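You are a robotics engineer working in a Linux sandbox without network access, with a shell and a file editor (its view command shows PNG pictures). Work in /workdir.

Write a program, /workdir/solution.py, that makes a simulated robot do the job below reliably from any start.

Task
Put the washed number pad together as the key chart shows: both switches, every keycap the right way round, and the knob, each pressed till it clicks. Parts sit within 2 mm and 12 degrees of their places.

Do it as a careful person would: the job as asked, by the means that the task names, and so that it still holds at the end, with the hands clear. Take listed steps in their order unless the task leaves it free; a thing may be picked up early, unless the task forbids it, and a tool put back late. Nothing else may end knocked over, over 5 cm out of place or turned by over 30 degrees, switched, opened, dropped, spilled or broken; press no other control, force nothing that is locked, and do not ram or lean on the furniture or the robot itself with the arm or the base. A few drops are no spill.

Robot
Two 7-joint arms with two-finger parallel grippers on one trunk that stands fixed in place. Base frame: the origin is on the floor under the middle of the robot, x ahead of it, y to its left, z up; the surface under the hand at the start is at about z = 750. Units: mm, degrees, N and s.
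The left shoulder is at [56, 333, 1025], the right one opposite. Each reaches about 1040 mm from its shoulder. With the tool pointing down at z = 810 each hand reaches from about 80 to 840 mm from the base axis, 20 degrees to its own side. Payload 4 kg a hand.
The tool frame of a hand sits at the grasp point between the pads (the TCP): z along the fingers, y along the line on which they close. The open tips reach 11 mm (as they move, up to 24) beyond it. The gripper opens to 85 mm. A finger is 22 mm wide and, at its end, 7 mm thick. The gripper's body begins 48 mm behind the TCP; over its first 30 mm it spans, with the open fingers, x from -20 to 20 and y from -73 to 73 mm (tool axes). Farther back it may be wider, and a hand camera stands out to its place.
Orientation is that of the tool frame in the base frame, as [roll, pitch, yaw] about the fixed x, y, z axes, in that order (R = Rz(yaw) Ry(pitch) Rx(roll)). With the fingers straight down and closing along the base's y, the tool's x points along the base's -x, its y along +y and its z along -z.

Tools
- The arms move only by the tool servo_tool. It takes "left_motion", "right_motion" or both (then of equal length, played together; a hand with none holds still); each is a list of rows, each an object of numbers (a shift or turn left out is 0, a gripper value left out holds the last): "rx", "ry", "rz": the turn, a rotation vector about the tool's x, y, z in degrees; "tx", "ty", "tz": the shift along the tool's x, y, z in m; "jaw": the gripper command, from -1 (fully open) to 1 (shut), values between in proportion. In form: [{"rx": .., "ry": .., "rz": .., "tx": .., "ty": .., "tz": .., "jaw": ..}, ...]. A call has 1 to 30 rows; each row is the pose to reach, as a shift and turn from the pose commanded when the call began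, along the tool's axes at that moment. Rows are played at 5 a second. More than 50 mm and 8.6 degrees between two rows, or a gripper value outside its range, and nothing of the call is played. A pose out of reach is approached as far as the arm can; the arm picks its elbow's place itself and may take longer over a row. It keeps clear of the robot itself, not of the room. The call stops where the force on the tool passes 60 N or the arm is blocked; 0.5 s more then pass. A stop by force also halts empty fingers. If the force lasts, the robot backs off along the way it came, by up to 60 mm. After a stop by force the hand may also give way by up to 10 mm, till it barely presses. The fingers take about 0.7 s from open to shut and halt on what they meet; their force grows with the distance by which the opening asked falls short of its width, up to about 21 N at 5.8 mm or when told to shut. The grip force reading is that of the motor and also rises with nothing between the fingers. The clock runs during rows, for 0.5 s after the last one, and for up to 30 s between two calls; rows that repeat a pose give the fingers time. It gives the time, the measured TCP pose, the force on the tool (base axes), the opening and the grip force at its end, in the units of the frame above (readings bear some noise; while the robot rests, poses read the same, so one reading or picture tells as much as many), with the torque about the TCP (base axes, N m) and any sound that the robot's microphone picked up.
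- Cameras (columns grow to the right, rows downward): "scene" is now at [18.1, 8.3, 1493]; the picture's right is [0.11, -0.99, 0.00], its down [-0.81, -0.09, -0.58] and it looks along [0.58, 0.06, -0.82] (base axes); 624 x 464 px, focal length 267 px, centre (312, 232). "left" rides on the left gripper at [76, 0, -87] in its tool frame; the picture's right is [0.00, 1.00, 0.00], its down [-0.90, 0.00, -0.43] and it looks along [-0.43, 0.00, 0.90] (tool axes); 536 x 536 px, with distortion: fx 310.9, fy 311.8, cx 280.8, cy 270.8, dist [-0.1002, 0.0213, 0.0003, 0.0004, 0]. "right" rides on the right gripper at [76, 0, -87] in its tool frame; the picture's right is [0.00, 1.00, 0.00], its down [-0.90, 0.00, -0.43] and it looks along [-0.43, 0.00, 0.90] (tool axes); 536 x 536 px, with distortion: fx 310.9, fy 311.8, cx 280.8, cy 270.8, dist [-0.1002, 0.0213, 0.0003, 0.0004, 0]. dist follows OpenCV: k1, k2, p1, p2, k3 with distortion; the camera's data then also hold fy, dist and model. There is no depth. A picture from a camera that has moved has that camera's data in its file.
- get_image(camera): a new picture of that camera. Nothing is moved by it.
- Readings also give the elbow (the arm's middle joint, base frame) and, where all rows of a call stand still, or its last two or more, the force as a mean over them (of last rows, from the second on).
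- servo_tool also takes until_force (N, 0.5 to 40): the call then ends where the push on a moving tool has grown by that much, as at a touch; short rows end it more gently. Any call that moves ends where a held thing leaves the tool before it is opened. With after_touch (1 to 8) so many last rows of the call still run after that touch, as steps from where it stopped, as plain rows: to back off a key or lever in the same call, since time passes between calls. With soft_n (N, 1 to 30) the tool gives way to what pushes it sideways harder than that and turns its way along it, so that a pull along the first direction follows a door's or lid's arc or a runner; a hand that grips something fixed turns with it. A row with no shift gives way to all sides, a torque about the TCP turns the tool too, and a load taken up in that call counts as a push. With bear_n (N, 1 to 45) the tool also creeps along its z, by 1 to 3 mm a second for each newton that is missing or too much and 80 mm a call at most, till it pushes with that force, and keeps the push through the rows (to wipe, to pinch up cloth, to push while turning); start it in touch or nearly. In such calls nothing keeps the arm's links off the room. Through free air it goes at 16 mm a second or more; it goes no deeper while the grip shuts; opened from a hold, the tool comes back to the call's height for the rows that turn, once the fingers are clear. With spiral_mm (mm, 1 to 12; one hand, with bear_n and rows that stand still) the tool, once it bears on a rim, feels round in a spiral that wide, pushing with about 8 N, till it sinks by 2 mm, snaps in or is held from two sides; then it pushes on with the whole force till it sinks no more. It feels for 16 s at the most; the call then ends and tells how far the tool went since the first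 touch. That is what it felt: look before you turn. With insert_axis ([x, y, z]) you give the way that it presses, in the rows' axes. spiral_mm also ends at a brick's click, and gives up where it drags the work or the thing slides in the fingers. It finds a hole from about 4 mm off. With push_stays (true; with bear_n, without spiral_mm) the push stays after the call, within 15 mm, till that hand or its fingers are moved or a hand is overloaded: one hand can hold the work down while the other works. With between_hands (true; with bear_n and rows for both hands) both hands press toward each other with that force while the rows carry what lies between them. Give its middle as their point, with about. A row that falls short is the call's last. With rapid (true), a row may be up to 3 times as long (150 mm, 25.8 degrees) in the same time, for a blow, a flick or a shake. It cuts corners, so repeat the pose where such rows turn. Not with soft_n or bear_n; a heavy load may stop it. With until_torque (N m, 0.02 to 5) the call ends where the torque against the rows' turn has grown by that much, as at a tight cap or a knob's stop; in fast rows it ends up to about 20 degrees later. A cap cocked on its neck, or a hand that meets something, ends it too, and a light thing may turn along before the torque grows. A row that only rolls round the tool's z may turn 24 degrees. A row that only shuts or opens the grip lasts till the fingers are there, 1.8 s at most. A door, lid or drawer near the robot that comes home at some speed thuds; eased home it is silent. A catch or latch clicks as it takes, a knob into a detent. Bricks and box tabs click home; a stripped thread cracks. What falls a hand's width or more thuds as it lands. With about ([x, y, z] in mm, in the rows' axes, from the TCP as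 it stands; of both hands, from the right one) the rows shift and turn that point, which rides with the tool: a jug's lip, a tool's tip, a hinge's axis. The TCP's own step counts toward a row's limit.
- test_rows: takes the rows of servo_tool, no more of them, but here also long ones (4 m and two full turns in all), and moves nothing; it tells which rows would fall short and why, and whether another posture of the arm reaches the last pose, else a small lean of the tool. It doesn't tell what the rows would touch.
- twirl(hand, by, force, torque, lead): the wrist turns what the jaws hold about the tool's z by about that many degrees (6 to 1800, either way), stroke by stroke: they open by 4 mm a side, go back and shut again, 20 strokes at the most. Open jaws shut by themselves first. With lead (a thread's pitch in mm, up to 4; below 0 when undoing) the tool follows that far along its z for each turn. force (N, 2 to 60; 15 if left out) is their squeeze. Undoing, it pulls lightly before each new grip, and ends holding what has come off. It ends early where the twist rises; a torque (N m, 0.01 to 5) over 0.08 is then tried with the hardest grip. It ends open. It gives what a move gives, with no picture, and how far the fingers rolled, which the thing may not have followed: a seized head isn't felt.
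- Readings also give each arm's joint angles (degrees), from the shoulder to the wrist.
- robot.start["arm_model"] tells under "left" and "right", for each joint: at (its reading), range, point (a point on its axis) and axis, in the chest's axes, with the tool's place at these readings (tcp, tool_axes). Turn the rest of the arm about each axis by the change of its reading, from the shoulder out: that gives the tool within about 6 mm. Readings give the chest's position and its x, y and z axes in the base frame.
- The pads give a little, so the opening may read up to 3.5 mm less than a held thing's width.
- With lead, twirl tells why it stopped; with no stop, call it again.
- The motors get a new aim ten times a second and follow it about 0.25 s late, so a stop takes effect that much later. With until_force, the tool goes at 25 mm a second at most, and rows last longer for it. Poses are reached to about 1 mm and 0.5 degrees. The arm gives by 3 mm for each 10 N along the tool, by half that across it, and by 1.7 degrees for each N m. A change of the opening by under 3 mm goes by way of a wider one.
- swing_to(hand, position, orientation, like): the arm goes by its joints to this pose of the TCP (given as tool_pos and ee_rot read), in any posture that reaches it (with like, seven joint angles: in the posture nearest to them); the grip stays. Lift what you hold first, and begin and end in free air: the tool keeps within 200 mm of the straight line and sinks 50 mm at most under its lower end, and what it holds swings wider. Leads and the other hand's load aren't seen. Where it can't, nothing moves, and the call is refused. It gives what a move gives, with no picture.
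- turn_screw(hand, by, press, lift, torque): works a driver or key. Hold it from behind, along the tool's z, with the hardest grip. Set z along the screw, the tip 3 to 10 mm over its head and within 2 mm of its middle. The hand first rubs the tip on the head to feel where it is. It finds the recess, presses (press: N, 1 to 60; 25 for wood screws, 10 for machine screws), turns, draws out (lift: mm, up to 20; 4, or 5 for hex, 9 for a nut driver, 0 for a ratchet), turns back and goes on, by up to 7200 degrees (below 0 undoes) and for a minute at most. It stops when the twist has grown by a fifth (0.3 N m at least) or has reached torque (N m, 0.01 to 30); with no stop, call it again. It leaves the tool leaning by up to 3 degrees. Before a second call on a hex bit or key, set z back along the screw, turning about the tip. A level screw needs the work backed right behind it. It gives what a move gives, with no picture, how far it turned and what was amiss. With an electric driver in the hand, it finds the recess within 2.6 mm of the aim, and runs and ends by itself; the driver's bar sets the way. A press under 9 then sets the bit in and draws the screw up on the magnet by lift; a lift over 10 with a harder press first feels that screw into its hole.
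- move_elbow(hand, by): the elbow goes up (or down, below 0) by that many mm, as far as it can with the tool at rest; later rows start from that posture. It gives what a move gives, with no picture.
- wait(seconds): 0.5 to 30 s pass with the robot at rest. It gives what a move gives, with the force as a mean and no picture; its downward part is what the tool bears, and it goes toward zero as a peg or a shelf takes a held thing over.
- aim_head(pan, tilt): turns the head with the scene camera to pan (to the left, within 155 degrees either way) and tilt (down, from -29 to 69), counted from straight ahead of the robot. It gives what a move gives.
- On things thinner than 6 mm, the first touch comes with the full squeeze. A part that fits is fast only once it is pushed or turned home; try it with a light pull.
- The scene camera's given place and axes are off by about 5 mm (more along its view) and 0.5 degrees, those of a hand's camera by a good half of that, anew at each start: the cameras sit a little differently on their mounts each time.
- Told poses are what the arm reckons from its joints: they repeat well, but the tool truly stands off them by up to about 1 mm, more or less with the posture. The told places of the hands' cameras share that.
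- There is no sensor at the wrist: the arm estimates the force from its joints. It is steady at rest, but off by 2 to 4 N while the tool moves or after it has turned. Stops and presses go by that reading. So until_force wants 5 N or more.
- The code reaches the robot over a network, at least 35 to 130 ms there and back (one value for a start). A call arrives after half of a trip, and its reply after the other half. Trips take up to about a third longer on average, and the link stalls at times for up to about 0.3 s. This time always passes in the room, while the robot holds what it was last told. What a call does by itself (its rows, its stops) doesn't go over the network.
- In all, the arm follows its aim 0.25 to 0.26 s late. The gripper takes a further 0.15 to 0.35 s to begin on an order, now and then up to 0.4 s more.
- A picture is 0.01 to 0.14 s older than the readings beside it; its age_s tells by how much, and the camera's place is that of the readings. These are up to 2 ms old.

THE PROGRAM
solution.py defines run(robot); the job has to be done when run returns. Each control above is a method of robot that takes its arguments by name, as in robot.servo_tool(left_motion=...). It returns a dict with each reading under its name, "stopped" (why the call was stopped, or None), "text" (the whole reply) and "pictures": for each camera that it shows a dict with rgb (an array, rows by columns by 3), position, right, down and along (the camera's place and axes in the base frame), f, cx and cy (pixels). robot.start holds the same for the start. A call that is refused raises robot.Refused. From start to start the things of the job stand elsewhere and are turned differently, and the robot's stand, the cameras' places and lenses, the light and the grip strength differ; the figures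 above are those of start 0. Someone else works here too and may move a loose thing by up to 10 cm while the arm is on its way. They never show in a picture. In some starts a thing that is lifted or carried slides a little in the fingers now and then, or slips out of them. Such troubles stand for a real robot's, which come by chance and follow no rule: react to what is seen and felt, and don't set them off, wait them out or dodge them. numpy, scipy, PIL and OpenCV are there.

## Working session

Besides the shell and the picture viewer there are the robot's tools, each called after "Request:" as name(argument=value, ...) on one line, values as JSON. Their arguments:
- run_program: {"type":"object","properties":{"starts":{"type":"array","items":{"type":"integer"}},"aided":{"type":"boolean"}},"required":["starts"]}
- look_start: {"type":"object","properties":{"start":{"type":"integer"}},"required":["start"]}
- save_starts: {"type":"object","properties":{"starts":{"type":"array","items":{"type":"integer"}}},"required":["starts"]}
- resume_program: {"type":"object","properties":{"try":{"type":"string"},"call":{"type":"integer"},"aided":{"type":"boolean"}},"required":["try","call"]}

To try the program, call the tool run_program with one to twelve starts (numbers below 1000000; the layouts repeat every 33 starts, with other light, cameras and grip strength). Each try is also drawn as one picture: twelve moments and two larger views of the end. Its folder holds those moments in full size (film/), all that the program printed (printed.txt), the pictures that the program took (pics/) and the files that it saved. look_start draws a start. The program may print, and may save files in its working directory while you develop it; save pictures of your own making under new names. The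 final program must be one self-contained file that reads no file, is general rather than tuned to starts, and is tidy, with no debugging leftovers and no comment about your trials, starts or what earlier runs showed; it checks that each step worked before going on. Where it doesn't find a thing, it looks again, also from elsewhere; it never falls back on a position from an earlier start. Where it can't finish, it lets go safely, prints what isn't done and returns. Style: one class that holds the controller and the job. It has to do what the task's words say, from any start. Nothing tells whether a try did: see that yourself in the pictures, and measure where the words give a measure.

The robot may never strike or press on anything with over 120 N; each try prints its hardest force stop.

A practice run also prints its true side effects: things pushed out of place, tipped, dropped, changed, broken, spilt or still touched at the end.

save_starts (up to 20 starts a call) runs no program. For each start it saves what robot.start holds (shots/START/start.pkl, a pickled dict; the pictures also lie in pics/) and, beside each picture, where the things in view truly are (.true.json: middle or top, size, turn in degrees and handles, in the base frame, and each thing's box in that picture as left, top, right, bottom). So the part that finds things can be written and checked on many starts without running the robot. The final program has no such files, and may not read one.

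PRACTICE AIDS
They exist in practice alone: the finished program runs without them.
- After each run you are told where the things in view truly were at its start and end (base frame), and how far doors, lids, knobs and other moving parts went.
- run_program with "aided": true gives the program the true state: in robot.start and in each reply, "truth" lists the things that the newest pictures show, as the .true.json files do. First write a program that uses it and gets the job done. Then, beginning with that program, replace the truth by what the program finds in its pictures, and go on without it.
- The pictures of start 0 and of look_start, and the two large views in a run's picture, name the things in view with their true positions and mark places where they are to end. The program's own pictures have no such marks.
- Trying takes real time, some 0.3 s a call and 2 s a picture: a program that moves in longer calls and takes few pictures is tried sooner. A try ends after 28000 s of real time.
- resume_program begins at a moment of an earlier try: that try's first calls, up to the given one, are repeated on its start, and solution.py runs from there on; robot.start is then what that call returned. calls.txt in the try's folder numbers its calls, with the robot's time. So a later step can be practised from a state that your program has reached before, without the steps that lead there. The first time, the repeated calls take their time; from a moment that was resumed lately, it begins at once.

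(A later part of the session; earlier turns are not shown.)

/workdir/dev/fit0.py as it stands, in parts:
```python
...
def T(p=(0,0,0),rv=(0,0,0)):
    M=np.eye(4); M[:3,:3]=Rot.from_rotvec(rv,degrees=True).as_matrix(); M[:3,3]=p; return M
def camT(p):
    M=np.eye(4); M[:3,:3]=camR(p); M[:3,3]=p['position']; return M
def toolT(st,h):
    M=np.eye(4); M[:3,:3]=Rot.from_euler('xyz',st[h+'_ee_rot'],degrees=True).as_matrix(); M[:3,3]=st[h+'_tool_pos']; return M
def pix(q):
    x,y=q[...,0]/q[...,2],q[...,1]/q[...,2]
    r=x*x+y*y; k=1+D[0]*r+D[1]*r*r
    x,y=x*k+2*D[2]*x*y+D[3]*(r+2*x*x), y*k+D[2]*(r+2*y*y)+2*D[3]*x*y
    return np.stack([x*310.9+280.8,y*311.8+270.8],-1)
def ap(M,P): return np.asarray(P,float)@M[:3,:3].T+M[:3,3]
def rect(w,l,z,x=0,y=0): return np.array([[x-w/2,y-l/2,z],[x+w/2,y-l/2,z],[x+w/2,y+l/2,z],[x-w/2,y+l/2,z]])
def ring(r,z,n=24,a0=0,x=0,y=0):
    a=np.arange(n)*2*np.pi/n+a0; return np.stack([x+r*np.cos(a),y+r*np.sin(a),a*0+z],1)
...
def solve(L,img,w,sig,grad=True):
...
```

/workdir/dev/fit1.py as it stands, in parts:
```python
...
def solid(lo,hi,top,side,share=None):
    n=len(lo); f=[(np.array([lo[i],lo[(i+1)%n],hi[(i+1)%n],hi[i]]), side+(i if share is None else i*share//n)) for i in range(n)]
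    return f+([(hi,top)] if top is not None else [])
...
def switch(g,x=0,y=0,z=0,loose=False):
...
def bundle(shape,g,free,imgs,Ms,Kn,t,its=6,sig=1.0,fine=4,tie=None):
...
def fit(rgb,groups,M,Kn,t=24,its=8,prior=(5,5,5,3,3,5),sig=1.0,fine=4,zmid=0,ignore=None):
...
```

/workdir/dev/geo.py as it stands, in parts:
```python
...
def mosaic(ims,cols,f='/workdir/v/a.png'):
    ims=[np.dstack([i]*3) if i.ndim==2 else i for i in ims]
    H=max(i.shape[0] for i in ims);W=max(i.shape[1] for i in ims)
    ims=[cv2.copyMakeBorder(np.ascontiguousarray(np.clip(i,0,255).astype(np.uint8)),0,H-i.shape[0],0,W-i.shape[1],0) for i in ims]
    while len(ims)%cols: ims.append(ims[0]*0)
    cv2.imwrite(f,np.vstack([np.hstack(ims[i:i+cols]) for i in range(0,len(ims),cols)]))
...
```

View /workdir/v/a.png

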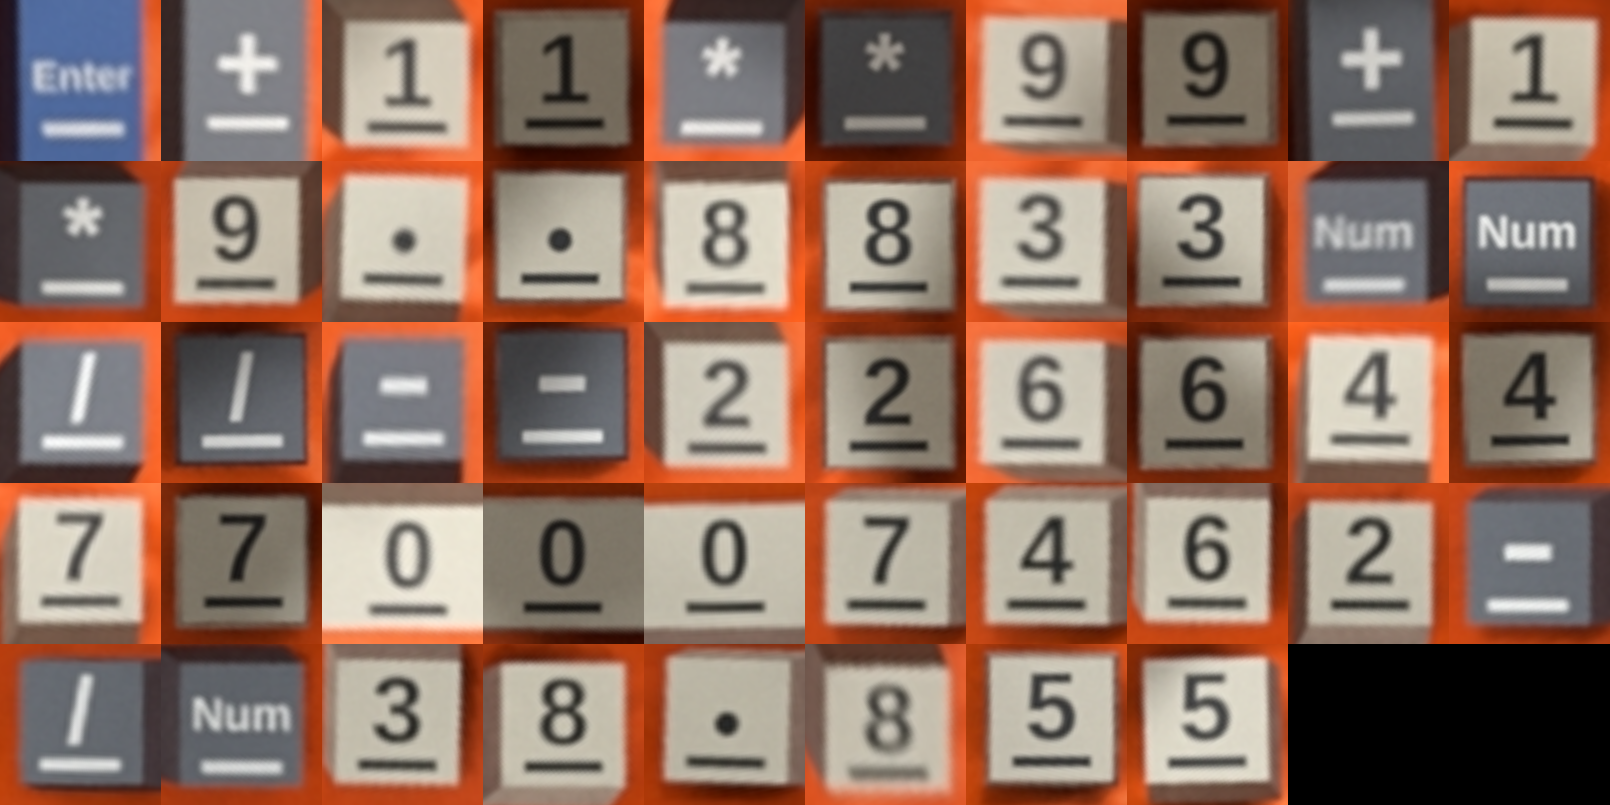

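```bash
cd /workdir/dev; cat > t8.py <<'E'
from fit1 import *
import io,contextlib
np.set_printoptions(suppress=True,linewidth=200)
out=pickle.load(open('caps0.pkl','rb'))
six=[2,4.2,1.1,5,-.4,5,-1.7,3.9,-2.1,1.4,-1.7,-1.1,-.5,-2.1,1,-2,2.1,-.8,2,1,.9,2.1,-.5,2.1,-1.8,1]
G={'zero':[[0,5.1,-1.5,4.3,-2.1,1.5,-1.5,-1.3,0,-2.1,1.5,-1.3,2.1,1.5,1.5,4.3,0,5.1]],
'one':[[-2,3.6,.3,5,.3,-2.1],[-2.1,-2.1,2.4,-2.1]],
'two':[[-2,3.8,-1,5,.9,5,2,3.8,1.7,2.2,-1.3,-.5,-2.1,-2.1,2.3,-2.1]],
'three':[[-2,4,-.9,5,1,5,2,3.7,1.3,2.2,-.5,1.6],[0,1.6,1.7,.9,2.1,-.7,1,-2,-1,-2,-2.2,-.9]],
'four':[[1.4,-2.1,1.4,5,.8,5,-2.5,-.3,2.6,-.3]],
'five':[[2,5,-1.6,5,-1.9,1.6,0,2.3,1.6,1.7,2.2,0,1.4,-1.7,-.5,-2.1,-2,-1]],
'six':[six],'seven':[[-2.2,5,2.1,5,.2,1.6,-.7,-2.1]],
'eight':[[0,1.7,-1.8,2.8,-1.7,4.4,0,5.1,1.7,4.4,1.8,2.8,0,1.7],[0,1.6,-2,.5,-1.9,-1.4,0,-2.2,1.9,-1.4,2,.5,0,1.6]],
'nine':[list((np.array(six).reshape(-1,2)*-1+[0,3]).ravel())],
'dot':[[0,.8,-.6,.6,-.8,0,-.6,-.6,0,-.8,.6,-.6,.8,0,.6,.6,0,.8,0,0]],
'divide':[[.9,5.4,-.8,-2]],'minus':[[-2.2,2.2,2.2,2.2],[-2.2,1.5,2.2,1.5]],
'plus':[[-3,2,3,2],[0,5,0,-1]],
'times':[[0,5,0,3],[-1.9,3.7,0,3,1.9,3.7],[-1.2,1.4,0,3,1.2,1.4]],
'lock':[[-5.5,-.5,-5.5,2.8,-3,-.5,-3,2.8],[-1.5,1.9,-1.4,-.3,.3,-.3,.4,1.9],[1.9,-.5,1.9,1.9,5.3,1.8,5.5,-.5],[3.7,1.8,3.7,-.5]],
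'enter':[[-3.6,2.3,-5.4,2.3,-5.4,-.6,-3.6,-.6],[-5.4,.9,-3.8,.9],[-2.4,-.6,-2.4,1.5,-.8,1.5,-.7,-.6],[.6,2.2,.7,-.6],[3.3,-.6,2,-.3,2,1.3,3.3,1.4,3.4,.5,2,.5],[4.7,-.6,4.7,1.4,5.7,1.6]]}
Wd={n:.7 if n in('lock','enter') else 1.35 for n in G}
def legend(n,z):
    im=np.zeros((321,321),np.uint8)
    for s in G[n]: cv2.polylines(im,[np.round(np.reshape(s,(-1,2))*20+160).astype(np.int32)],False,1,int(Wd[n]*20))
    cs,h=cv2.findContours(im,cv2.RETR_CCOMP,cv2.CHAIN_APPROX_NONE); f=[]
    for c,hh in sorted(zip(cs,h[0]),key=lambda a:a[1][3]):
        c=cv2.approxPolyDP(c,1.2,True)
        if len(c)<3: continue
        if cv2.contourArea(c,True)<0: c=c[::-1]
        f.append((np.c_[(c[:,0]-160)/20,np.full(len(c),z)],6 if hh[3]<0 else 1))
    return f
def capn(g,n):
    ex,ey=19.05*(n=='zero'),19.05*(n in('plus','enter'))
    R=lambda w,z: rect(w+ex,w+ey,z)
    return [solid(R(g['b'],0),R(g['t'],g['h']),1,2)+[(rect(g['bw'],g['bt'],g['h'],0,g['by']),6)]+legend(n,g['h'])]
g=dict(b=18,t=15.4,h=10,bw=9.8,bt=1.25,by=-5.4)
u,v=np.meshgrid(np.arange(-7,7.01,.2),np.arange(7,-4.01,-.2)); Q=np.stack([u,v],-1).reshape(-1,2)
def soft(strokes,w,sg=1.9):
    d=np.full(len(Q),9.)
    for s in strokes:
        s=np.reshape(s,(-1,2))
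        for a,b in zip(s,s[1:]):
            t=np.clip((Q-a)@(b-a)/((b-a)@(b-a)+1e-9),0,1); d=np.minimum(d,np.linalg.norm(Q-a-t[:,None]*(b-a),axis=1))
    return cv2.GaussianBlur(np.clip((w/2-d)/.2+.5,0,1).reshape(u.shape),(0,0),sg)
Ms=[a[3] for a in out]
for rep in range(3):
    R={}
    for i,(n,c,rgb,_) in enumerate(out):
        Ms[i],I,S=fit(rgb,capn(g,n),Ms[i],7,16,prior=(5,5,.01 if c=='left' else 3,.01,.01,20),zmid=8,fine=6)
        m=pix(ap(Ms[i],np.stack([u,v,u*0+g['h']],-1))).astype(np.float32)
        if Ms[i][2,3]<165: R.setdefault(n,[]).append(cv2.remap(rgb.mean(2).astype(np.float32),m[...,0],m[...,1],cv2.INTER_CUBIC))
    gs=[]
    for n in ['eight','three','two','six','four','minus','divide','lock']:
        ix=[i for i,a in enumerate(out) if a[0]==n and a[1]=='left']; g2=dict(g)
        with contextlib.redirect_stdout(io.StringIO()): bundle(lambda g:capn(g,n),g2,list(g),[out[i][2] for i in ix],[Ms[i] for i in ix],7,16,3,1.0,8,[100,100,1e7,1e7,1e7,10])
        gs.append(list(g2.values()))
    g=dict(zip(g,(np.mean(gs[:5],0)+np.mean(gs[5:],0))/2)); print(np.mean(gs[:5],0).round(2),np.mean(gs[5:],0).round(2))
    ims=[]
    for n in G:
        t=np.mean([r/r.mean() for r in R[n]],0); t=(t-t.mean())/t.std(); x0=np.r_[np.concatenate(G[n]),Wd[n]]; cut=np.cumsum([len(s) for s in G[n]])
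        def res(x):
            A=np.c_[soft(np.split(x,cut)[:-1],x[-1]).ravel(),np.ones(len(Q)),Q]
            return np.r_[A@np.linalg.lstsq(A,t.ravel(),rcond=None)[0]-t.ravel(),(x-x0)*np.r_[np.full(len(x)-1,5),40]]
        x=least_squares(res,x0,diff_step=None,max_nfev=12).x
        G[n]=[list(map(float,s)) for s in np.split(x,cut)[:-1]]; Wd[n]=x[-1]
        ims.append(np.vstack([128+t*45,255*soft(G[n],Wd[n],.5)]))
mosaic([cv2.resize(i,None,fx=1.5,fy=1.5) for i in ims],9)
pickle.dump((g,G,Wd),open('leg.pkl','wb'))
for n in G: print(n,round(Wd[n],2),'|'.join(' '.join('%d,%d'%tuple(p) for p in np.round(np.reshape(s,(-1,2))*10)) for s in G[n]))
E
time OMP_NUM_THREADS=1 python3 t8.py
```

```text
[18.25 15.37 10.4   9.71  1.04 -5.28] [18.16 15.24 10.27  9.86  1.29 -5.09]
[18.32 15.37 10.36  9.71  1.02 -5.28] [18.09 15.26 10.47  9.86  1.31 -5.16]
[18.28 15.36 10.46  9.65  0.99 -5.23] [18.11 15.27 10.53  9.85  1.3  -5.14]
zero 1.19 -5,51 -17,43 -22,14 -16,-14 0,-21 15,-13 21,14 17,42 6,51
one 1.19 -19,41 3,51 3,-20|-20,-20 24,-21
two 1.22 -21,38 -10,50 10,50 20,39 16,22 -14,-4 -23,-19 23,-20
three 1.16 -22,40 -9,51 11,49 20,37 8,18 -5,16|4,18 18,4 21,-7 10,-18 -11,-19 -24,-8
four 1.17 13,-22 14,52 4,49 -29,-3 27,-3
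five 1.12 19,52 -18,52 -20,18 2,24 17,19 23,0 14,-16 -6,-20 -22,-9
six 1.17 18,43 9,50 -5,51 -19,41 -23,15 -17,-12 -6,-20 9,-19 19,-9 20,12 9,21 -4,20 -20,14
seven 1.18 -24,51 23,50 -1,9 -9,-21
eight 1.14 -6,17 -19,29 -18,45 0,52 18,45 19,30 7,17|-8,18 -22,3 -19,-15 0,-22 19,-15 22,3 7,18
nine 1.16 -19,-12 -10,-19 5,-19 17,-9 21,15 16,42 6,50 -10,50 -21,40 -21,19 -10,10 3,11 19,18
dot 1.34 0,3 -3,2 -7,-1 -7,-8 0,-12 7,-8 7,-1 4,3 0,3 0,0
divide 1.34 7,53 -7,-22
minus 1.34 -23,16 23,17|-23,12 23,12
plus 1.57 -29,21 31,21|1,51 1,-9
times 1.26 -1,51 0,30|-18,38 0,31 16,38|-13,17 1,33 11,17
lock 0.67 -57,-4 -56,32 -31,-5 -30,30|-16,22 -16,-2 4,-2 3,22|19,-4 18,20 54,20 54,-4|36,18 36,-4
enter 0.85 -35,25 -56,26 -55,-2 -36,-3|-54,11 -39,11|-22,-4 -23,17 -5,17 -5,-3|8,25 10,-5|36,-4 25,-1 21,16 35,18 38,9 23,5|51,-3 49,17 58,17
real	0m30.412s
user	0m29.768s
sys	0m0.332s
```

View /workdir/v/a.png

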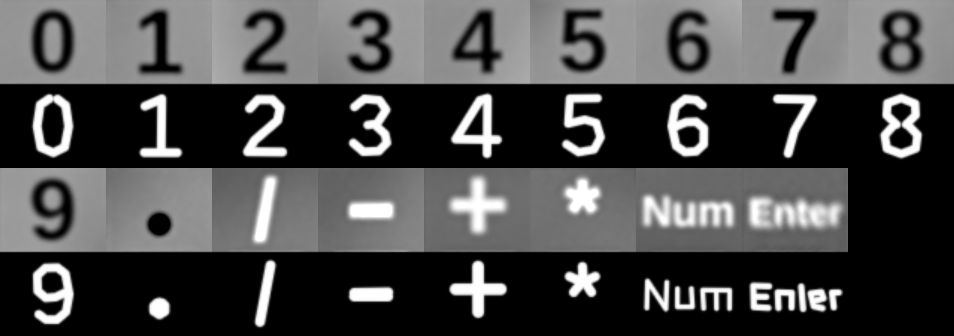

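```bash
cd /workdir/dev; cat > t9.py <<'E'
from fit1 import *
import io,contextlib
np.set_printoptions(suppress=True,linewidth=200)
L=pickle.load(open('../runs/006_start0/log.pkl','rb')); X=np.load('he1.npy')
L2=pickle.load(open('../runs/005_start0/log.pkl','rb'))
V=[l for l in L if l['tag']=='knob']+[L2[15],L2[16]]
def knob(g): return [solid(ring(g['r'],0),ring(g['r'],g['h']-g['c']),None,2,6)+solid(ring(g['r'],g['h']-g['c']),ring(g['t'],g['h']),1,8,6)]
def multi(V,shape,g,free,P,Kn,zm):
    Cs=[toolT(l['st'],'left')@X for l in V]; Ms=[np.linalg.inv(C)@P for C in Cs]
    for k in range(2): Ms=[fit(l['pic']['rgb'],shape(g),M,Kn,16,prior=(5,5,.01,.01,.01,3),zmid=zm,fine=6)[0] for l,M in zip(V,Ms)]
    with contextlib.redirect_stdout(io.StringIO()): o=bundle(shape,g,free,[l['pic']['rgb'] for l in V],Ms,Kn,16,8,1.0,8,[100,100,1e7,1e7,1e7,100])
    print({k:g[k] for k in free}); print(np.array([(C@M)[:3,3] for C,M in zip(Cs,Ms)]).round(1).tolist())
    return [cv2.resize(np.clip(i[::-1,::-1,::-1],0,255),(190,190),interpolation=cv2.INTER_CUBIC) for i in o]
a=multi(V,knob,dict(r=10,h=14,c=1,t=9),['r','h','c','t'],T([520,342,750.5]),14,12)
g,_=pickle.load(open('pad0.pkl','rb')); g.update(lw0=12.5,lw=13.6,lh=5)
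V=[l for l in L if l['tag']=='loose']+[L2[12],L2[13]]
b=multi(V,lambda g:[switch(g,loose=True)],g,'lw0 lw lh fw fl fh bw tw tl th sw sl sh cw ct ch'.split(),T([536.5,-85.5,755.5],[0,0,-88]),14,3)
mosaic(a+b,8)
E
time OMP_NUM_THREADS=1 python3 t9.py
```

```text
{'r': 9.636, 'h': 15.511, 'c': 0.65, 't': 8.573}
[[518.7, 342.2, 750.5], [519.2, 342.4, 750.5], [518.8, 342.0, 750.5], [519.1, 341.4, 750.5], [519.0, 342.9, 750.5], [519.6, 341.8, 750.5]]
{'lw0': 15.134, 'lw': 11.175, 'lh': 6.978, 'fw': 15.222, 'fl': 15.534, 'fh': -0.112, 'bw': 14.873, 'tw': 11.589, 'tl': 11.613, 'th': 5.316, 'sw': 7.333, 'sl': 6.072, 'sh': 6.683, 'cw': 4.417, 'ct': 1.832, 'ch': 10.088}
[[536.0, -85.3, 755.5], [536.4, -85.3, 755.5], [536.8, -85.5, 755.5], [536.1, -85.3, 755.5]]
real	0m3.878s
user	0m3.762s
sys	0m0.091s
```

View /workdir/v/a.png

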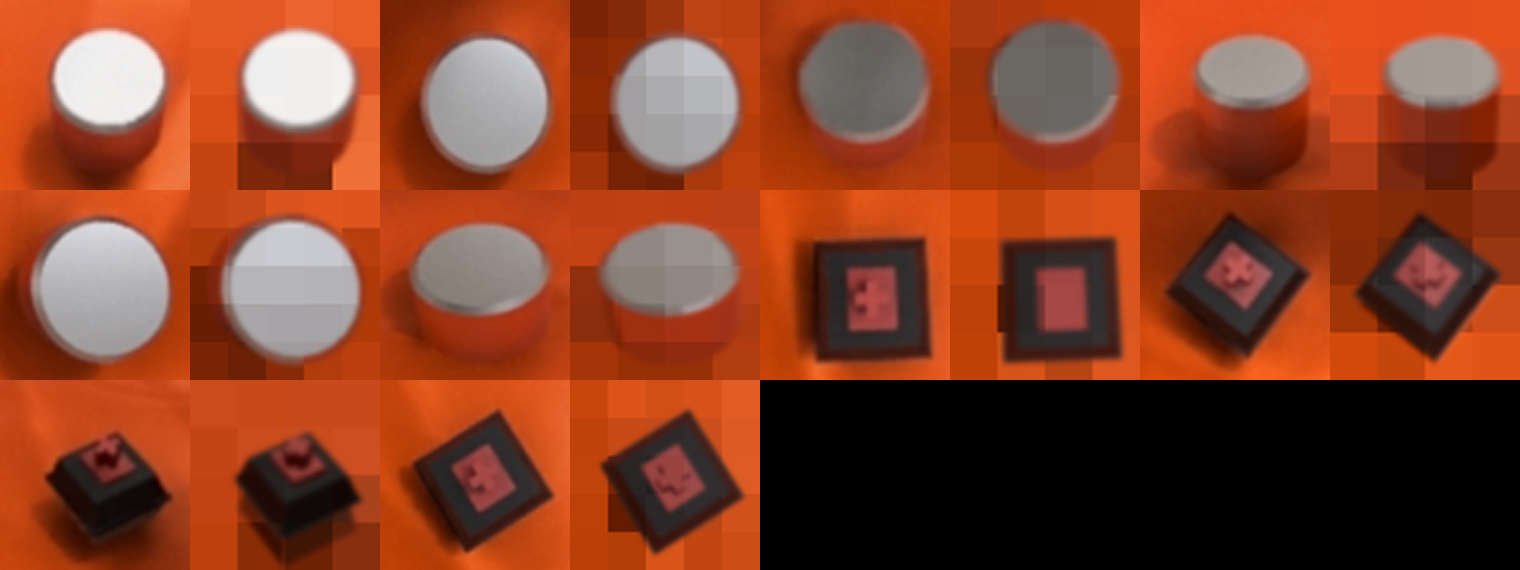

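```bash
mkdir -p /workdir/src; cd /workdir/src; cat > p1_geom.py <<'E'
"""Puts the number pad together: two switches, seventeen keycaps, one knob.

Lengths are in mm, angles in degrees, and poses are 4 x 4 matrices in the base frame.
"""
from functools import lru_cache
from types import SimpleNamespace

import cv2
import numpy as np
from scipy.optimize import linear_sum_assignment
from scipy.spatial.transform import Rotation

TABLE = 750.0           # height of the table
PLATE = 16.0            # height of the pad's plate over the table
PAD_SIZE = (92.0, 136.0)
PITCH = 19.05

# The key chart: column and row of each key, counted from the back left.
CHART = {"Num": (0, 0), "/": (1, 0), "*": (2, 0), "-": (3, 0),
         "7": (0, 1), "8": (1, 1), "9": (2, 1), "+": (3, 1.5),
         "4": (0, 2), "5": (1, 2), "6": (2, 2),
         "1": (0, 3), "2": (1, 3), "3": (2, 3), "Enter": (3, 3.5),
         "0": (0.5, 4), ".": (2, 4)}
# Places on the plate, in the pad's frame: x to its right, y to its back.
SITES = {key: ((col - 1.5) * PITCH, 25.4 - row * PITCH) for key, (col, row) in CHART.items()}
SITES["knob"] = (26.5, 52.1)

# The legends as pen strokes: pen width, then the strokes' points in tenths of a mm.
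LEGENDS = {
    "0": (1.2, "0,52 -17,43 -22,14 -16,-14 0,-21 15,-13 21,14 17,42 0,52"),
    "1": (1.2, "-19,41 3,51 3,-20|-20,-20 24,-21"),
    "2": (1.2, "-21,38 -10,50 10,50 20,39 16,22 -14,-4 -23,-19 23,-20"),
    "3": (1.2, "-22,40 -9,51 11,49 20,37 8,18 -5,16|4,18 18,4 21,-7 10,-18 -11,-19 -24,-8"),
    "4": (1.2, "13,-22 14,52 4,49 -29,-3 27,-3"),
    "5": (1.2, "19,52 -18,52 -20,18 2,24 17,19 23,0 14,-16 -6,-20 -22,-9"),
    "6": (1.2, "18,43 9,50 -5,51 -19,41 -23,15 -17,-12 -6,-20 9,-19 19,-9 20,12 9,21 -4,20 -20,14"),
    "7": (1.2, "-24,51 23,50 -1,9 -9,-21"),
    "8": (1.2, "-6,17 -19,29 -18,45 0,52 18,45 19,30 7,17 -8,18 -22,3 -19,-15 0,-22 19,-15 22,3 7,18"),
    "9": (1.2, "-19,-12 -10,-19 5,-19 17,-9 21,15 16,42 6,50 -10,50 -21,40 -21,19 -10,10 3,11 19,18"),
    ".": (1.4, "0,3 -5,1 -7,-4 -5,-10 0,-12 5,-10 7,-4 5,1 0,3 0,-4"),
    "/": (1.4, "7,53 -7,-22"),
    "-": (1.4, "-23,17 23,17|-23,12 23,12"),
    "+": (1.6, "-30,21 30,21|0,51 0,-9"),
    "*": (1.3, "0,51 0,30|-17,38 0,31 17,38|-12,17 0,33 12,17"),
    "Num": (0.7, "-57,-4 -56,32 -31,-5 -30,30|-16,22 -16,-2 4,-2 3,22|19,-4 18,20 54,20 54,-4|36,18 36,-4"),
    "Enter": (0.8, "-36,25 -57,26 -56,-2 -37,-3|-55,11 -40,11|-23,-4 -24,17 -6,17 -6,-3|7,25 9,-5"
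                   "|35,-4 24,-1 20,16 34,18 37,9 22,5|50,-3 48,17 57,17"),
}


# ---------------------------------------------------------------- poses

def pose(shift=(0, 0, 0), turn=(0, 0, 0)):
    """A pose from a shift and a rotation vector."""
    m = np.eye(4)
    m[:3, :3] = cv2.Rodrigues(np.radians(np.asarray(turn, float)))[0]
    m[:3, 3] = shift
    return m


def flat(x, y, z, yaw=0.0):
    return pose((x, y, z), (0, 0, yaw))


def inv(m):
    out = np.eye(4)
    out[:3, :3] = m[:3, :3].T
    out[:3, 3] = -m[:3, :3].T @ m[:3, 3]
    return out


def apply(m, points):
    return np.asarray(points, float) @ m[:3, :3].T + m[:3, 3]


def turn_of(m):
    return Rotation.from_matrix(m[:3, :3]).as_rotvec(degrees=True)


def yaw_of(m):
    return float(np.degrees(np.arctan2(m[1, 0] - m[0, 1], m[0, 0] + m[1, 1])))


def lean_of(m):
    return float(np.degrees(np.arccos(np.clip(m[2, 2], -1, 1))))


def wrap(angle, period=360.0):
    return (angle + period / 2) % period - period / 2


def raised(m, dz):
    return pose((0, 0, dz)) @ m


def apart(a, b):
    """Level distance between two poses."""
    return float(np.hypot(*(a[:2, 3] - b[:2, 3])))


DOWN = np.diag([-1.0, 1.0, -1.0, 1.0])     # fingers down, hand camera toward -x


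def hand_pose(x, y, z, yaw=0.0, tilt=0.0):
    """Fingers down; yaw is the way the hand camera faces, and tilt leans the fingers that way."""
    return flat(x, y, z, yaw) @ DOWN @ pose(turn=(0, -tilt, 0))


# ---------------------------------------------------------------- shapes
# A solid is a list of faces, (corners, shade), in the order of painting. Faces of one shade
# have one colour, which is taken from the picture. A model is a list of solids.

def rect(w, d, z, x=0.0, y=0.0):
    return np.array([[x - w / 2, y - d / 2, z], [x + w / 2, y - d / 2, z],
                     [x + w / 2, y + d / 2, z], [x - w / 2, y + d / 2, z]])


def ring(r, z, n=24, x=0.0, y=0.0):
    a = (np.arange(n) + 0.5) * 2 * np.pi / n
    return np.stack([x + r * np.cos(a), y + r * np.sin(a), np.full(n, z)], 1)


def walls(low, high, shade, shades=4):
    n = len(low)
    return [(np.array([low[i], low[(i + 1) % n], high[(i + 1) % n], high[i]]), f"{shade}{i * shades // n}")
            for i in range(n)]


def subdivided(corners, step=12.0):
    """Long edges need points in between, as the lens bends them."""
    return np.vstack([np.linspace(a, b, int(np.linalg.norm(b - a) // step) + 1, endpoint=False)
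                      for a, b in zip(corners, np.roll(corners, -1, 0))])


def placed(solid, m):
    return [(apply(m, corners), shade) for corners, shade in solid]


def size_of(kind):
    if kind == "switch":
        return 15.2, 15.2, 15.1
    if kind == "knob":
        return 19.2, 19.2, 15.5
    return 18.1 + PITCH * (kind == "0"), 18.1 + PITCH * (kind in ("+", "Enter")), 10.2


def legend(key, z):
    width, strokes = LEGENDS[key]
    ink = np.zeros((321, 321), np.uint8)
    for stroke in strokes.split("|"):
        points = np.array([p.split(",") for p in stroke.split()], np.int32)
        cv2.polylines(ink, [points * 2 + 160], False, 1, int(width * 20) - 2)
    outlines, nesting = cv2.findContours(ink, cv2.RETR_CCOMP, cv2.CHAIN_APPROX_NONE)
    faces = [(rect(9.7, 1.15, z, 0, -5.2), "ink")]
    for outline, (_, _, _, parent) in sorted(zip(outlines, nesting[0]), key=lambda o: o[1][3]):
        outline = cv2.approxPolyDP(outline, 1.5, True)
        if cv2.contourArea(outline, True) < 0:
            outline = outline[::-1]
        faces.append((np.c_[(outline[:, 0] - 160) / 20, np.full(len(outline), z)], "ink" if parent < 0 else "top"))
    return faces


@lru_cache(maxsize=None)
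def solid_of(kind, sunk=False):
    """A part, with its origin in the middle of its underside."""
    w, d, h = size_of(kind)
    if kind == "knob":
        rim, top = ring(w / 2, h - 0.8), ring(w / 2 - 1, h)
        return walls(ring(w / 2, 0), rim, "side", 6) + walls(rim, top, "rim", 6) + [(top, "top")]
    if kind == "switch":
        roof, slider = rect(11.6, 11.6, 10.3), rect(7.3, 6.1, 11.6)
        faces = [] if sunk else walls(rect(12.5, 12.5, 0), rect(13.6, 13.6, 5), "foot")
        faces += walls(rect(w, d, 5), rect(w, d, 5.8), "housing") + [(rect(w, d, 5.8), "roof")]
        faces += walls(rect(14.5, 14.5, 5.8), roof, "housing") + [(roof, "roof")]
        faces += walls(rect(7.3, 6.1, 10.3), slider, "stem", 1) + [(slider, "slider")]
        arms = ((4.2, 1.5), (1.5, 4.2))
        for arm in arms:
            faces += walls(rect(*arm, 11.6), rect(*arm, h), "stem", 1)
        return faces + [(rect(*arm, h), "slider") for arm in arms]
    top = rect(w - 2.8, d - 2.8, h)
    return walls(rect(w, d, 0), top, "side") + [(top, "top")] + legend(kind, h)


@lru_cache(maxsize=None)
def case_solid():
    """The pad's case, with its origin in the middle of the plate."""
    w, d = PAD_SIZE[0] - 0.6, PAD_SIZE[1] - 0.8
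    edge, top = rect(w, d, -1), rect(w - 2, d - 2, 0)
    faces = walls(rect(w, d, -PLATE), edge, "case", 2) + walls(edge, top, "bevel", 1) + [(top, "plate")]
    faces = [(subdivided(corners), shade) for corners, shade in faces]
    faces += [(rect(13.9, 13.9, 0, *SITES[key]), "hole") for key in CHART]
    faces += [(ring(1.2, 0, 12, x, 44), "lamp") for x in (-36, -29, -22)]
    return faces + [(rect(43, 10, 0, -18, 54.5), "skip")]


@lru_cache(maxsize=None)
def shaft_solid():
    nut, tip = ring(5.5, 1, 6), ring(2.95, 10, 16)
    faces = walls(ring(5.5, 0, 6), nut, "nut", 1) + [(nut, "nut")] + walls(ring(2.95, 1, 16), tip, "shaft", 2)
    return placed(faces + [(tip, "shaft")], flat(*SITES["knob"], 0))


def tip_of(opening):
    """How far the fingertips reach beyond the TCP."""
    return 24.0 - 13.0 * (opening / 85.0) ** 2

E
cat > p2_fit.py <<'E'

# ---------------------------------------------------------------- fitting models to pictures

def lens_of(picture):
    return (picture["f"], picture.get("fy", picture["f"]), picture["cx"], picture["cy"],
            *picture.get("dist", np.zeros(5))[:4], *picture["rgb"].shape[:2])


def camera_of(picture):
    m = np.eye(4)
    u, _, v = np.linalg.svd(np.array([picture["right"], picture["down"], picture["along"]]).T)
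    m[:3, :3], m[:3, 3] = u @ v, picture["position"]
    return m


def pixels(lens, points):
    """Where points, given in the camera's frame, show in its picture."""
    fx, fy, cx, cy, k1, k2, p1, p2 = lens[:8]
    depth = np.maximum(points[..., 2], 1.0)
    x, y = np.clip(points[..., 0] / depth, -3, 3), np.clip(points[..., 1] / depth, -3, 3)
    r = x * x + y * y
    k = 1 + k1 * r + k2 * r * r
    return np.stack([(x * k + 2 * p1 * x * y + p2 * (r + 2 * x * x)) * fx + cx,
                     (y * k + 2 * p2 * x * y + p1 * (r + 2 * y * y)) * fy + cy], -1)


@lru_cache(maxsize=None)
def rays(lens):
    fx, fy, cx, cy, *dist, rows, cols = lens
    grid = np.dstack(np.meshgrid(np.arange(cols), np.arange(rows))).astype(float).reshape(-1, 1, 2)
    matrix = np.array([[fx, 0, cx], [0, fy, cy], [0, 0, 1]])
    plane = cv2.undistortPointsIter(grid, matrix, np.array(dist), None, None, (3, 20, 1e-9))
    return np.dstack([plane.reshape(rows, cols, 2), np.ones((rows, cols))]).astype(np.float32)


def sample(view, points, image=None):
    """The picture's values at a grid of points in the base frame."""
    at = pixels(view.lens, apply(inv(view.camera), points)).astype(np.float32)
    return cv2.remap(view.rgb if image is None else image, at[..., 0], at[..., 1], cv2.INTER_LINEAR)


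def render(lens, model, seen, tile, fine):
    """Paints a model at the pose `seen` in the camera's frame.

    Gives the window of the picture, each shade's share of its pixels, and the shades' names.
    """
    eye = inv(seen)[:2, 3]
    order = model[:1] + sorted(model[1:], key=lambda s: -np.hypot(*(s[-1][0].mean(0)[:2] - eye)))
    faces = [face for solid in order for face in solid]
    at = pixels(lens, apply(seen, np.vstack([corners for corners, _ in faces])))
    full = np.array(lens[:7:-1])
    low, high = np.clip(at.min(0) - 5, 0, full - 1).astype(int), np.clip(at.max(0) + 6, 0, full).astype(int)
    w, h = np.clip(-((low - high) // tile), 1, full // tile) * tile
    low = np.clip((low + high - (w, h)) // 2, 0, full - (w, h))
    at = np.round(((at - low + 0.5) * fine - 0.5) * 16).astype(np.int32)
    canvas, shades, first = np.zeros((h * fine, w * fine), np.uint8), {"ground": 0, "skip": 1}, 0
    for corners, shade in faces:
        outline = at[first:first + len(corners)]
        first += len(corners)
        if cv2.contourArea(outline, True) < 0:
            cv2.fillPoly(canvas, [outline], shades.setdefault(shade, len(shades)), cv2.LINE_8, 4)
    n = len(shades)
    bins = np.arange(h * w, dtype=np.int32).reshape(h, 1, w, 1) * n + canvas.reshape(h, fine, w, fine)
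    share = np.bincount(bins.ravel(), minlength=h * w * n).reshape(h, w, n).astype(np.float32) / fine ** 2
    return np.s_[low[1]:low[1] + h, low[0]:low[0] + w], share, list(shades)


def tiled(image, tile):
    h, w = image.shape[:2]
    return image.reshape(h // tile, tile, w // tile, tile, -1).swapaxes(1, 2).reshape(h * w // tile ** 2, tile ** 2, -1)


def coloured(share, colours, tile):
    h, w = share.shape[:2]
    return (tiled(share, tile) @ colours).reshape(h // tile, w // tile, tile, tile, 3).swapaxes(1, 2).reshape(h, w, 3)


def colours_of(share, image, weight, tile):
    """The colour of each shade, overall and tile by tile, so that shadows do no harm."""
    a = tiled(share, tile)
    weighted = (a * tiled(weight, tile)).swapaxes(1, 2)
    normal, moment, eye = weighted @ a, weighted @ tiled(image, tile), np.eye(a.shape[2])
    overall = np.linalg.solve(normal.sum(0) + 0.1 * eye, moment.sum(0) + 0.1 * image.mean((0, 1)))
    return overall, np.linalg.solve(normal + 0.5 * eye, moment + 0.5 * overall).astype(np.float32)


def fit(view, model, guess, slack, blurs=(2, 1.5, 1, 0, 0, 0), tile=16, fine=6, level=8.0):
    """Moves a model till it looks like the picture.

    slack: how far the guess may be off, along and about its own axes. level: the height in the
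    model at which most of its edges are. Gives the pose, the shades' colours, the share of the
    model that is in view, and the misfit: the share of the picture's edges left unexplained.
    """
    step, prior = np.zeros(6), 1 / np.square(np.maximum(slack, 1e-3))
    for blur in blurs:
        seen = inv(view.camera) @ guess @ pose(step[:3], step[3:])
        window, share, shades = render(view.lens, model, seen, tile, fine)
        image = cv2.GaussianBlur(view.rgb[window], (0, 0), blur) if blur else view.rgb[window]
        share = cv2.GaussianBlur(share, (0, 0), np.hypot(blur, 0.8))
        free = view.free[window] * np.clip(1 - 10 * share[..., 1], 0, 1)
        error = image - coloured(share, colours_of(share, image, free, tile)[1], tile)
        weight = free / (1 + cv2.GaussianBlur((error ** 2).mean(2) * free, (0, 0), 1.5) / 18 ** 2)
        overall, colours = colours_of(share, image, weight, tile)
        error = image - coloured(share, colours, tile)
        ray, eye = rays(view.lens)[window], inv(seen)[:3, 3]
        way = ray @ seen[:3, :3]
        middle = apply(seen, (0, 0, level))[2]
        depth = np.clip((level - eye[2]) / np.minimum(way[..., 2:], -0.01), middle - 60, middle + 60)
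        if seen[2, 2] > -0.4:
            depth[:] = middle
        point, slope = eye + way * depth, 0
        for axis in (0, 1):
            flow = (seen[axis, :3] - ray[..., axis:axis + 1] * seen[2, :3]) * view.lens[axis] / np.maximum(depth, 20)
            flow = np.dstack([flow, np.radians(np.cross(point, flow))]).astype(np.float32)
            slope = slope - coloured(np.gradient(share, axis=1 - axis), colours, tile)[..., None] * flow[:, :, None]
        weighted = (slope * weight[..., None, None]).reshape(-1, 6).T.astype(float) / 30 ** 2
        step += np.linalg.solve(weighted @ slope.reshape(-1, 6) + np.diag(prior), weighted @ error.ravel() - prior * step)
    body = 1 - share[..., 0]
    near = cv2.dilate(body, np.ones((5, 5))) * free
    plain = image - coloured(share[..., :1] * 0 + 1, colours_of(share[..., :1] * 0 + 1, image, near, tile)[1], tile)
    misfit = ((error ** 2).sum(2) * near).sum() / (((plain ** 2).sum(2) * near).sum() + 1e-6) if near.sum() > 20 else 1.0
    return SimpleNamespace(pose=guess @ pose(step[:3], step[3:]), misfit=float(misfit), colours=dict(zip(shades, overall)),
                           shown=float((body * view.free[window]).sum() / (body.sum() + 1e-6)),
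                           dbg=(image, image - error, free))

E
cat > ../dev/exp_base.py <<'E'
import pickle
class X:
    def __init__(s, robot, mount):
        s.r = robot; s.st = robot.start; s.log = []; s.mount=mount; s.h='left'; s.cam=None
    def tool(s):
        m=np.eye(4); m[:3,:3]=Rotation.from_euler('xyz', s.st[s.h+'_ee_rot'], degrees=True).as_matrix(); m[:3,3]=s.st[s.h+'_tool_pos']; return m
    def move(s, T, w=None, step=40, hold=0, **kw):
        while True:
            d=inv(s.tool())@T; rv=turn_of(d); d=d[:3,3]
            n = int(max(1, np.ceil(np.linalg.norm(d)/step), np.ceil(np.linalg.norm(rv)/8)))
            rows = []
            for i in list(range(1, n+1)) + [n]*hold:
                a = i/n
                row = dict(zip(['tx','ty','tz','rx','ry','rz'], map(float, list(d*a/1000)+list(rv*a))))
                if w is not None: row['jaw'] = float(np.clip(1-2*w/85, -1, 1))
                rows.append(row)
            s.rel(rows[:30], **kw)
            if len(rows) <= 30 or s.st['stopped']: return s.st
    def rel(s, rows, **kw):
        s.st = s.r.servo_tool(**{s.h+'_motion': rows}, **kw); return s.st
    def jaw(s, w):
        return s.rel([{'jaw': float(np.clip(1-2*w/85, -1, 1))}])
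    def pic(s, tag=''):
        r = s.r.get_image(camera=s.h); p=dict(r['pictures'][s.h]); s.truth=r.get('truth')
        s.log.append(dict(pic=p,cam=s.h,tag=tag,truth=s.truth,st={k: v for k, v in s.st.items() if k != 'pictures'}))
        v=SimpleNamespace(rgb=p['rgb'].astype(np.float32),lens=lens_of(p),camera=s.tool()@s.mount)
        w=s.st[s.h+'_width']/2; t=tip_of(2*w); free=np.ones((536,536),np.float32)
        for g in (1,-1):
            P=[(x,g*y,z) for x in(-12,12) for y,z in((w-1,t+1),(w+9,t+1),(w-1,t-60),(w+45,t-45))]
            cv2.fillConvexPoly(free,cv2.convexHull(pixels(v.lens,apply(inv(s.mount),P)).astype(np.int32)),0)
        free[390:]=0; v.free=free
        return v
    def out(s,*a): open('say.txt','a').write(' '.join(str(np.round(x,2).tolist()) if isinstance(x,(np.ndarray,float)) else str(x) for x in a)+'\n')
    def tr(s,n):
        return [(t['centre'],t['yaw'],t['tilt']) for t in s.st.get('truth',[]) if t['name'].startswith(n)]
    def say(s, t='', n=None):
        st = s.st; h=s.h
        s.out(t, st[h+'_tool_pos'], 'F', st[h+'_wrist_force'], 'w', st[h+'_width'], st[h+'_finger_force'], st['stopped'] or '', *[l for l in st['text'].split('\n') if not l.startswith(('left_','right_','chest','head','time_s','left joints','right joints'))], s.tr(n) if n else '')
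    def save(s):
        pickle.dump(s.log, open('log.pkl', 'wb'))
def six(m): return np.r_[m[:3,3],turn_of(m)]
def pad_model(switches,caps={}):
    m=[case_solid(),shaft_solid()]
    for k in switches:
        sol=placed(solid_of('switch',True),flat(*SITES[k],-5))
        if k in caps: sol=sol+[(c,k+sh) for c,sh in placed(solid_of(k),flat(*SITES[k],caps[k]))]
        m.append(sol)
    return m
E
cd /workdir; python3 -c "
import numpy as np; print('MOUNT0=np.array(%s)'%np.load('dev/he1.npy').tolist())" >> dev/exp_base.py
cat > dev/e1.py <<'E'
def run(robot):
    x = X(robot,MOUNT0)
    x.h='right'; x.move(hand_pose(330,-450,1080,-30)); x.h='left'
    x.move(hand_pose(540,220,800)); x.pic('open')
    for w in [85,30,16,0]:
        x.move(hand_pose(530,225,750+tip_of(w)+6,90),w=w,hold=5); x.say('w'); x.pic('w')
        x.rel([dict(tz=.002*i) for i in range(1,8)],until_force=8); x.say('touch')
        for k in range(2): x.rel([dict(tz=.002)]*3); x.say(' more')
        x.rel([dict(tz=-.03)])
    sw=[k for k in CHART if k not in('Num','Enter')]; caps={}
    PAD=flat(585.7,45.5,766.5,-87.3)
    for key,name,P,depth in [('-','minus',flat(596,181,750.5,-80),5),('4','four',flat(420,195,750.5,-82),3)]:
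        x.move(hand_pose(*P[:2,3],810,yaw_of(P)+90),w=34,hold=3)
        f=fit(x.pic('hover'),[solid_of(key)],P,(5,5,0,0,0,10)); P=f.pose; x.out('fit',six(P),f.misfit)
        G=hand_pose(*P[:2,3],750.5+10-depth+23.5,yaw_of(P)+90)
        x.move(raised(G,8)); x.move(G); x.say('at')
        x.jaw(0); x.say('shut',name)
        x.move(raised(G,40)); x.say('up',name)
        S=PAD@flat(*SITES[key],0); held=inv(G)@P
        x.move(raised(S,22)@inv(held)); v=x.pic('held')
        f=fit(v,[solid_of(key)],x.tool()@held,(2,2,.2,3,3,3)); held=inv(x.tool())@f.pose; x.out('held',six(inv(inv(G)@P)@held),f.misfit)
        m=pad_model(sw,caps); m.append([(c,'skip') for c,_ in placed(solid_of(key),inv(PAD)@f.pose)])
        f=fit(v,m,PAD,(3,3,2,.1,.1,2),tile=24,fine=3,level=3); PAD=f.pose; x.out('pad',six(PAD),f.misfit)
        S=PAD@flat(*SITES[key],0)
        for z in (16,12): x.move(raised(S,z)@inv(held)); x.out('rel',six(inv(S)@x.tool()@held))
        for k in range(22):
            x.rel([dict(tz=.001)]*3); x.say(str(six(inv(S)@x.tool()@held)[:3].round(1)),name)
            if x.st['left_wrist_force'][2]>35: break
        x.pic('pressed')
        x.rel([dict(tz=-.009)]); x.say('back',name)
        x.jaw(23); x.say('open',name)
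        x.rel([dict(tz=-.03)]); x.say('up',name)
        v=x.pic('done'); f=fit(v,[solid_of(key)],raised(S,7),(.2,.2,4,3,3,3)); x.out('seat',six(inv(S)@f.pose),f.misfit); caps[key]=(inv(S)@f.pose)[2,3]
    x.save()
E
cat src/p1_geom.py src/p2_fit.py dev/exp_base.py dev/e1.py > solution.py
```

```text
(no output)
```

Request:
run_program(starts=[0], aided=true)

```text
start 0: the program ran to its end; ended at 120 s after 101 calls; force stops 0; side effects: none; picture: runs/007_start0/film.png
truly, at the start (base frame, mm): number pad middle [585.0, 46.0, 763.0], turned -87.0 degrees; loose key switch middle [642.0, -42.0, 758.0], turned -72.0 degrees; loose key switch middle [536.0, -85.0, 758.0], turned -88.0 degrees; lock keycap middle [629.0, 229.0, 755.0], turned 150.0 degrees; divide keycap middle [647.0, 169.0, 755.0], turned -57.0 degrees; times keycap middle [436.0, -23.0, 755.0], turned 116.0 degrees; minus keycap middle [596.0, 181.0, 755.0], turned -80.0 degrees; seven keycap middle [420.0, 134.0, 755.0], turned -76.0 degrees; eight keycap middle [496.0, 291.0, 755.0], turned 84.0 degrees; nine keycap middle [486.0, -40.0, 755.0], turned -171.0 degrees; plus keycap middle [430.0, -165.0, 755.0], turned 18.0 degrees; four keycap middle [420.0, 195.0, 755.0], turned -82.0 degrees; five keycap middle [587.0, -58.0, 755.0], turned -79.0 degrees; six keycap middle [458.0, 168.0, 755.0], turned -165.0 degrees; one keycap middle [425.0, -71.0, 755.0], turned 49.0 degrees; two keycap middle [498.0, 167.0, 755.0], turned 53.0 degrees
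truly, at the end (base frame, mm): number pad middle [584.0, 45.0, 763.0], turned -87.0 degrees; loose key switch middle [642.0, -42.0, 758.0], turned -72.0 degrees; loose key switch middle [536.0, -85.0, 758.0], turned -88.0 degrees; lock keycap middle [629.0, 229.0, 755.0], turned 150.0 degrees; times keycap middle [436.0, -23.0, 755.0], turned 116.0 degrees; minus keycap middle [611.0, 18.0, 778.0], turned -86.0 degrees; seven keycap middle [420.0, 134.0, 755.0], turned -76.0 degrees; eight keycap middle [496.0, 291.0, 755.0], turned 84.0 degrees; nine keycap middle [486.0, -40.0, 755.0], turned -171.0 degrees; plus keycap middle [430.0, -165.0, 755.0], turned 18.0 degrees; four keycap middle [570.0, 73.0, 779.0], turned -86.0 degrees; five keycap middle [587.0, -58.0, 755.0], turned -79.0 degrees; six keycap middle [458.0, 168.0, 755.0], turned -165.0 degrees; one keycap middle [425.0, -71.0, 755.0], turned 49.0 degrees; two keycap middle [498.0, 167.0, 755.0], turned 53.0 degrees; three keycap middle [567.0, 253.0, 755.0], turned -165.0 degrees
```

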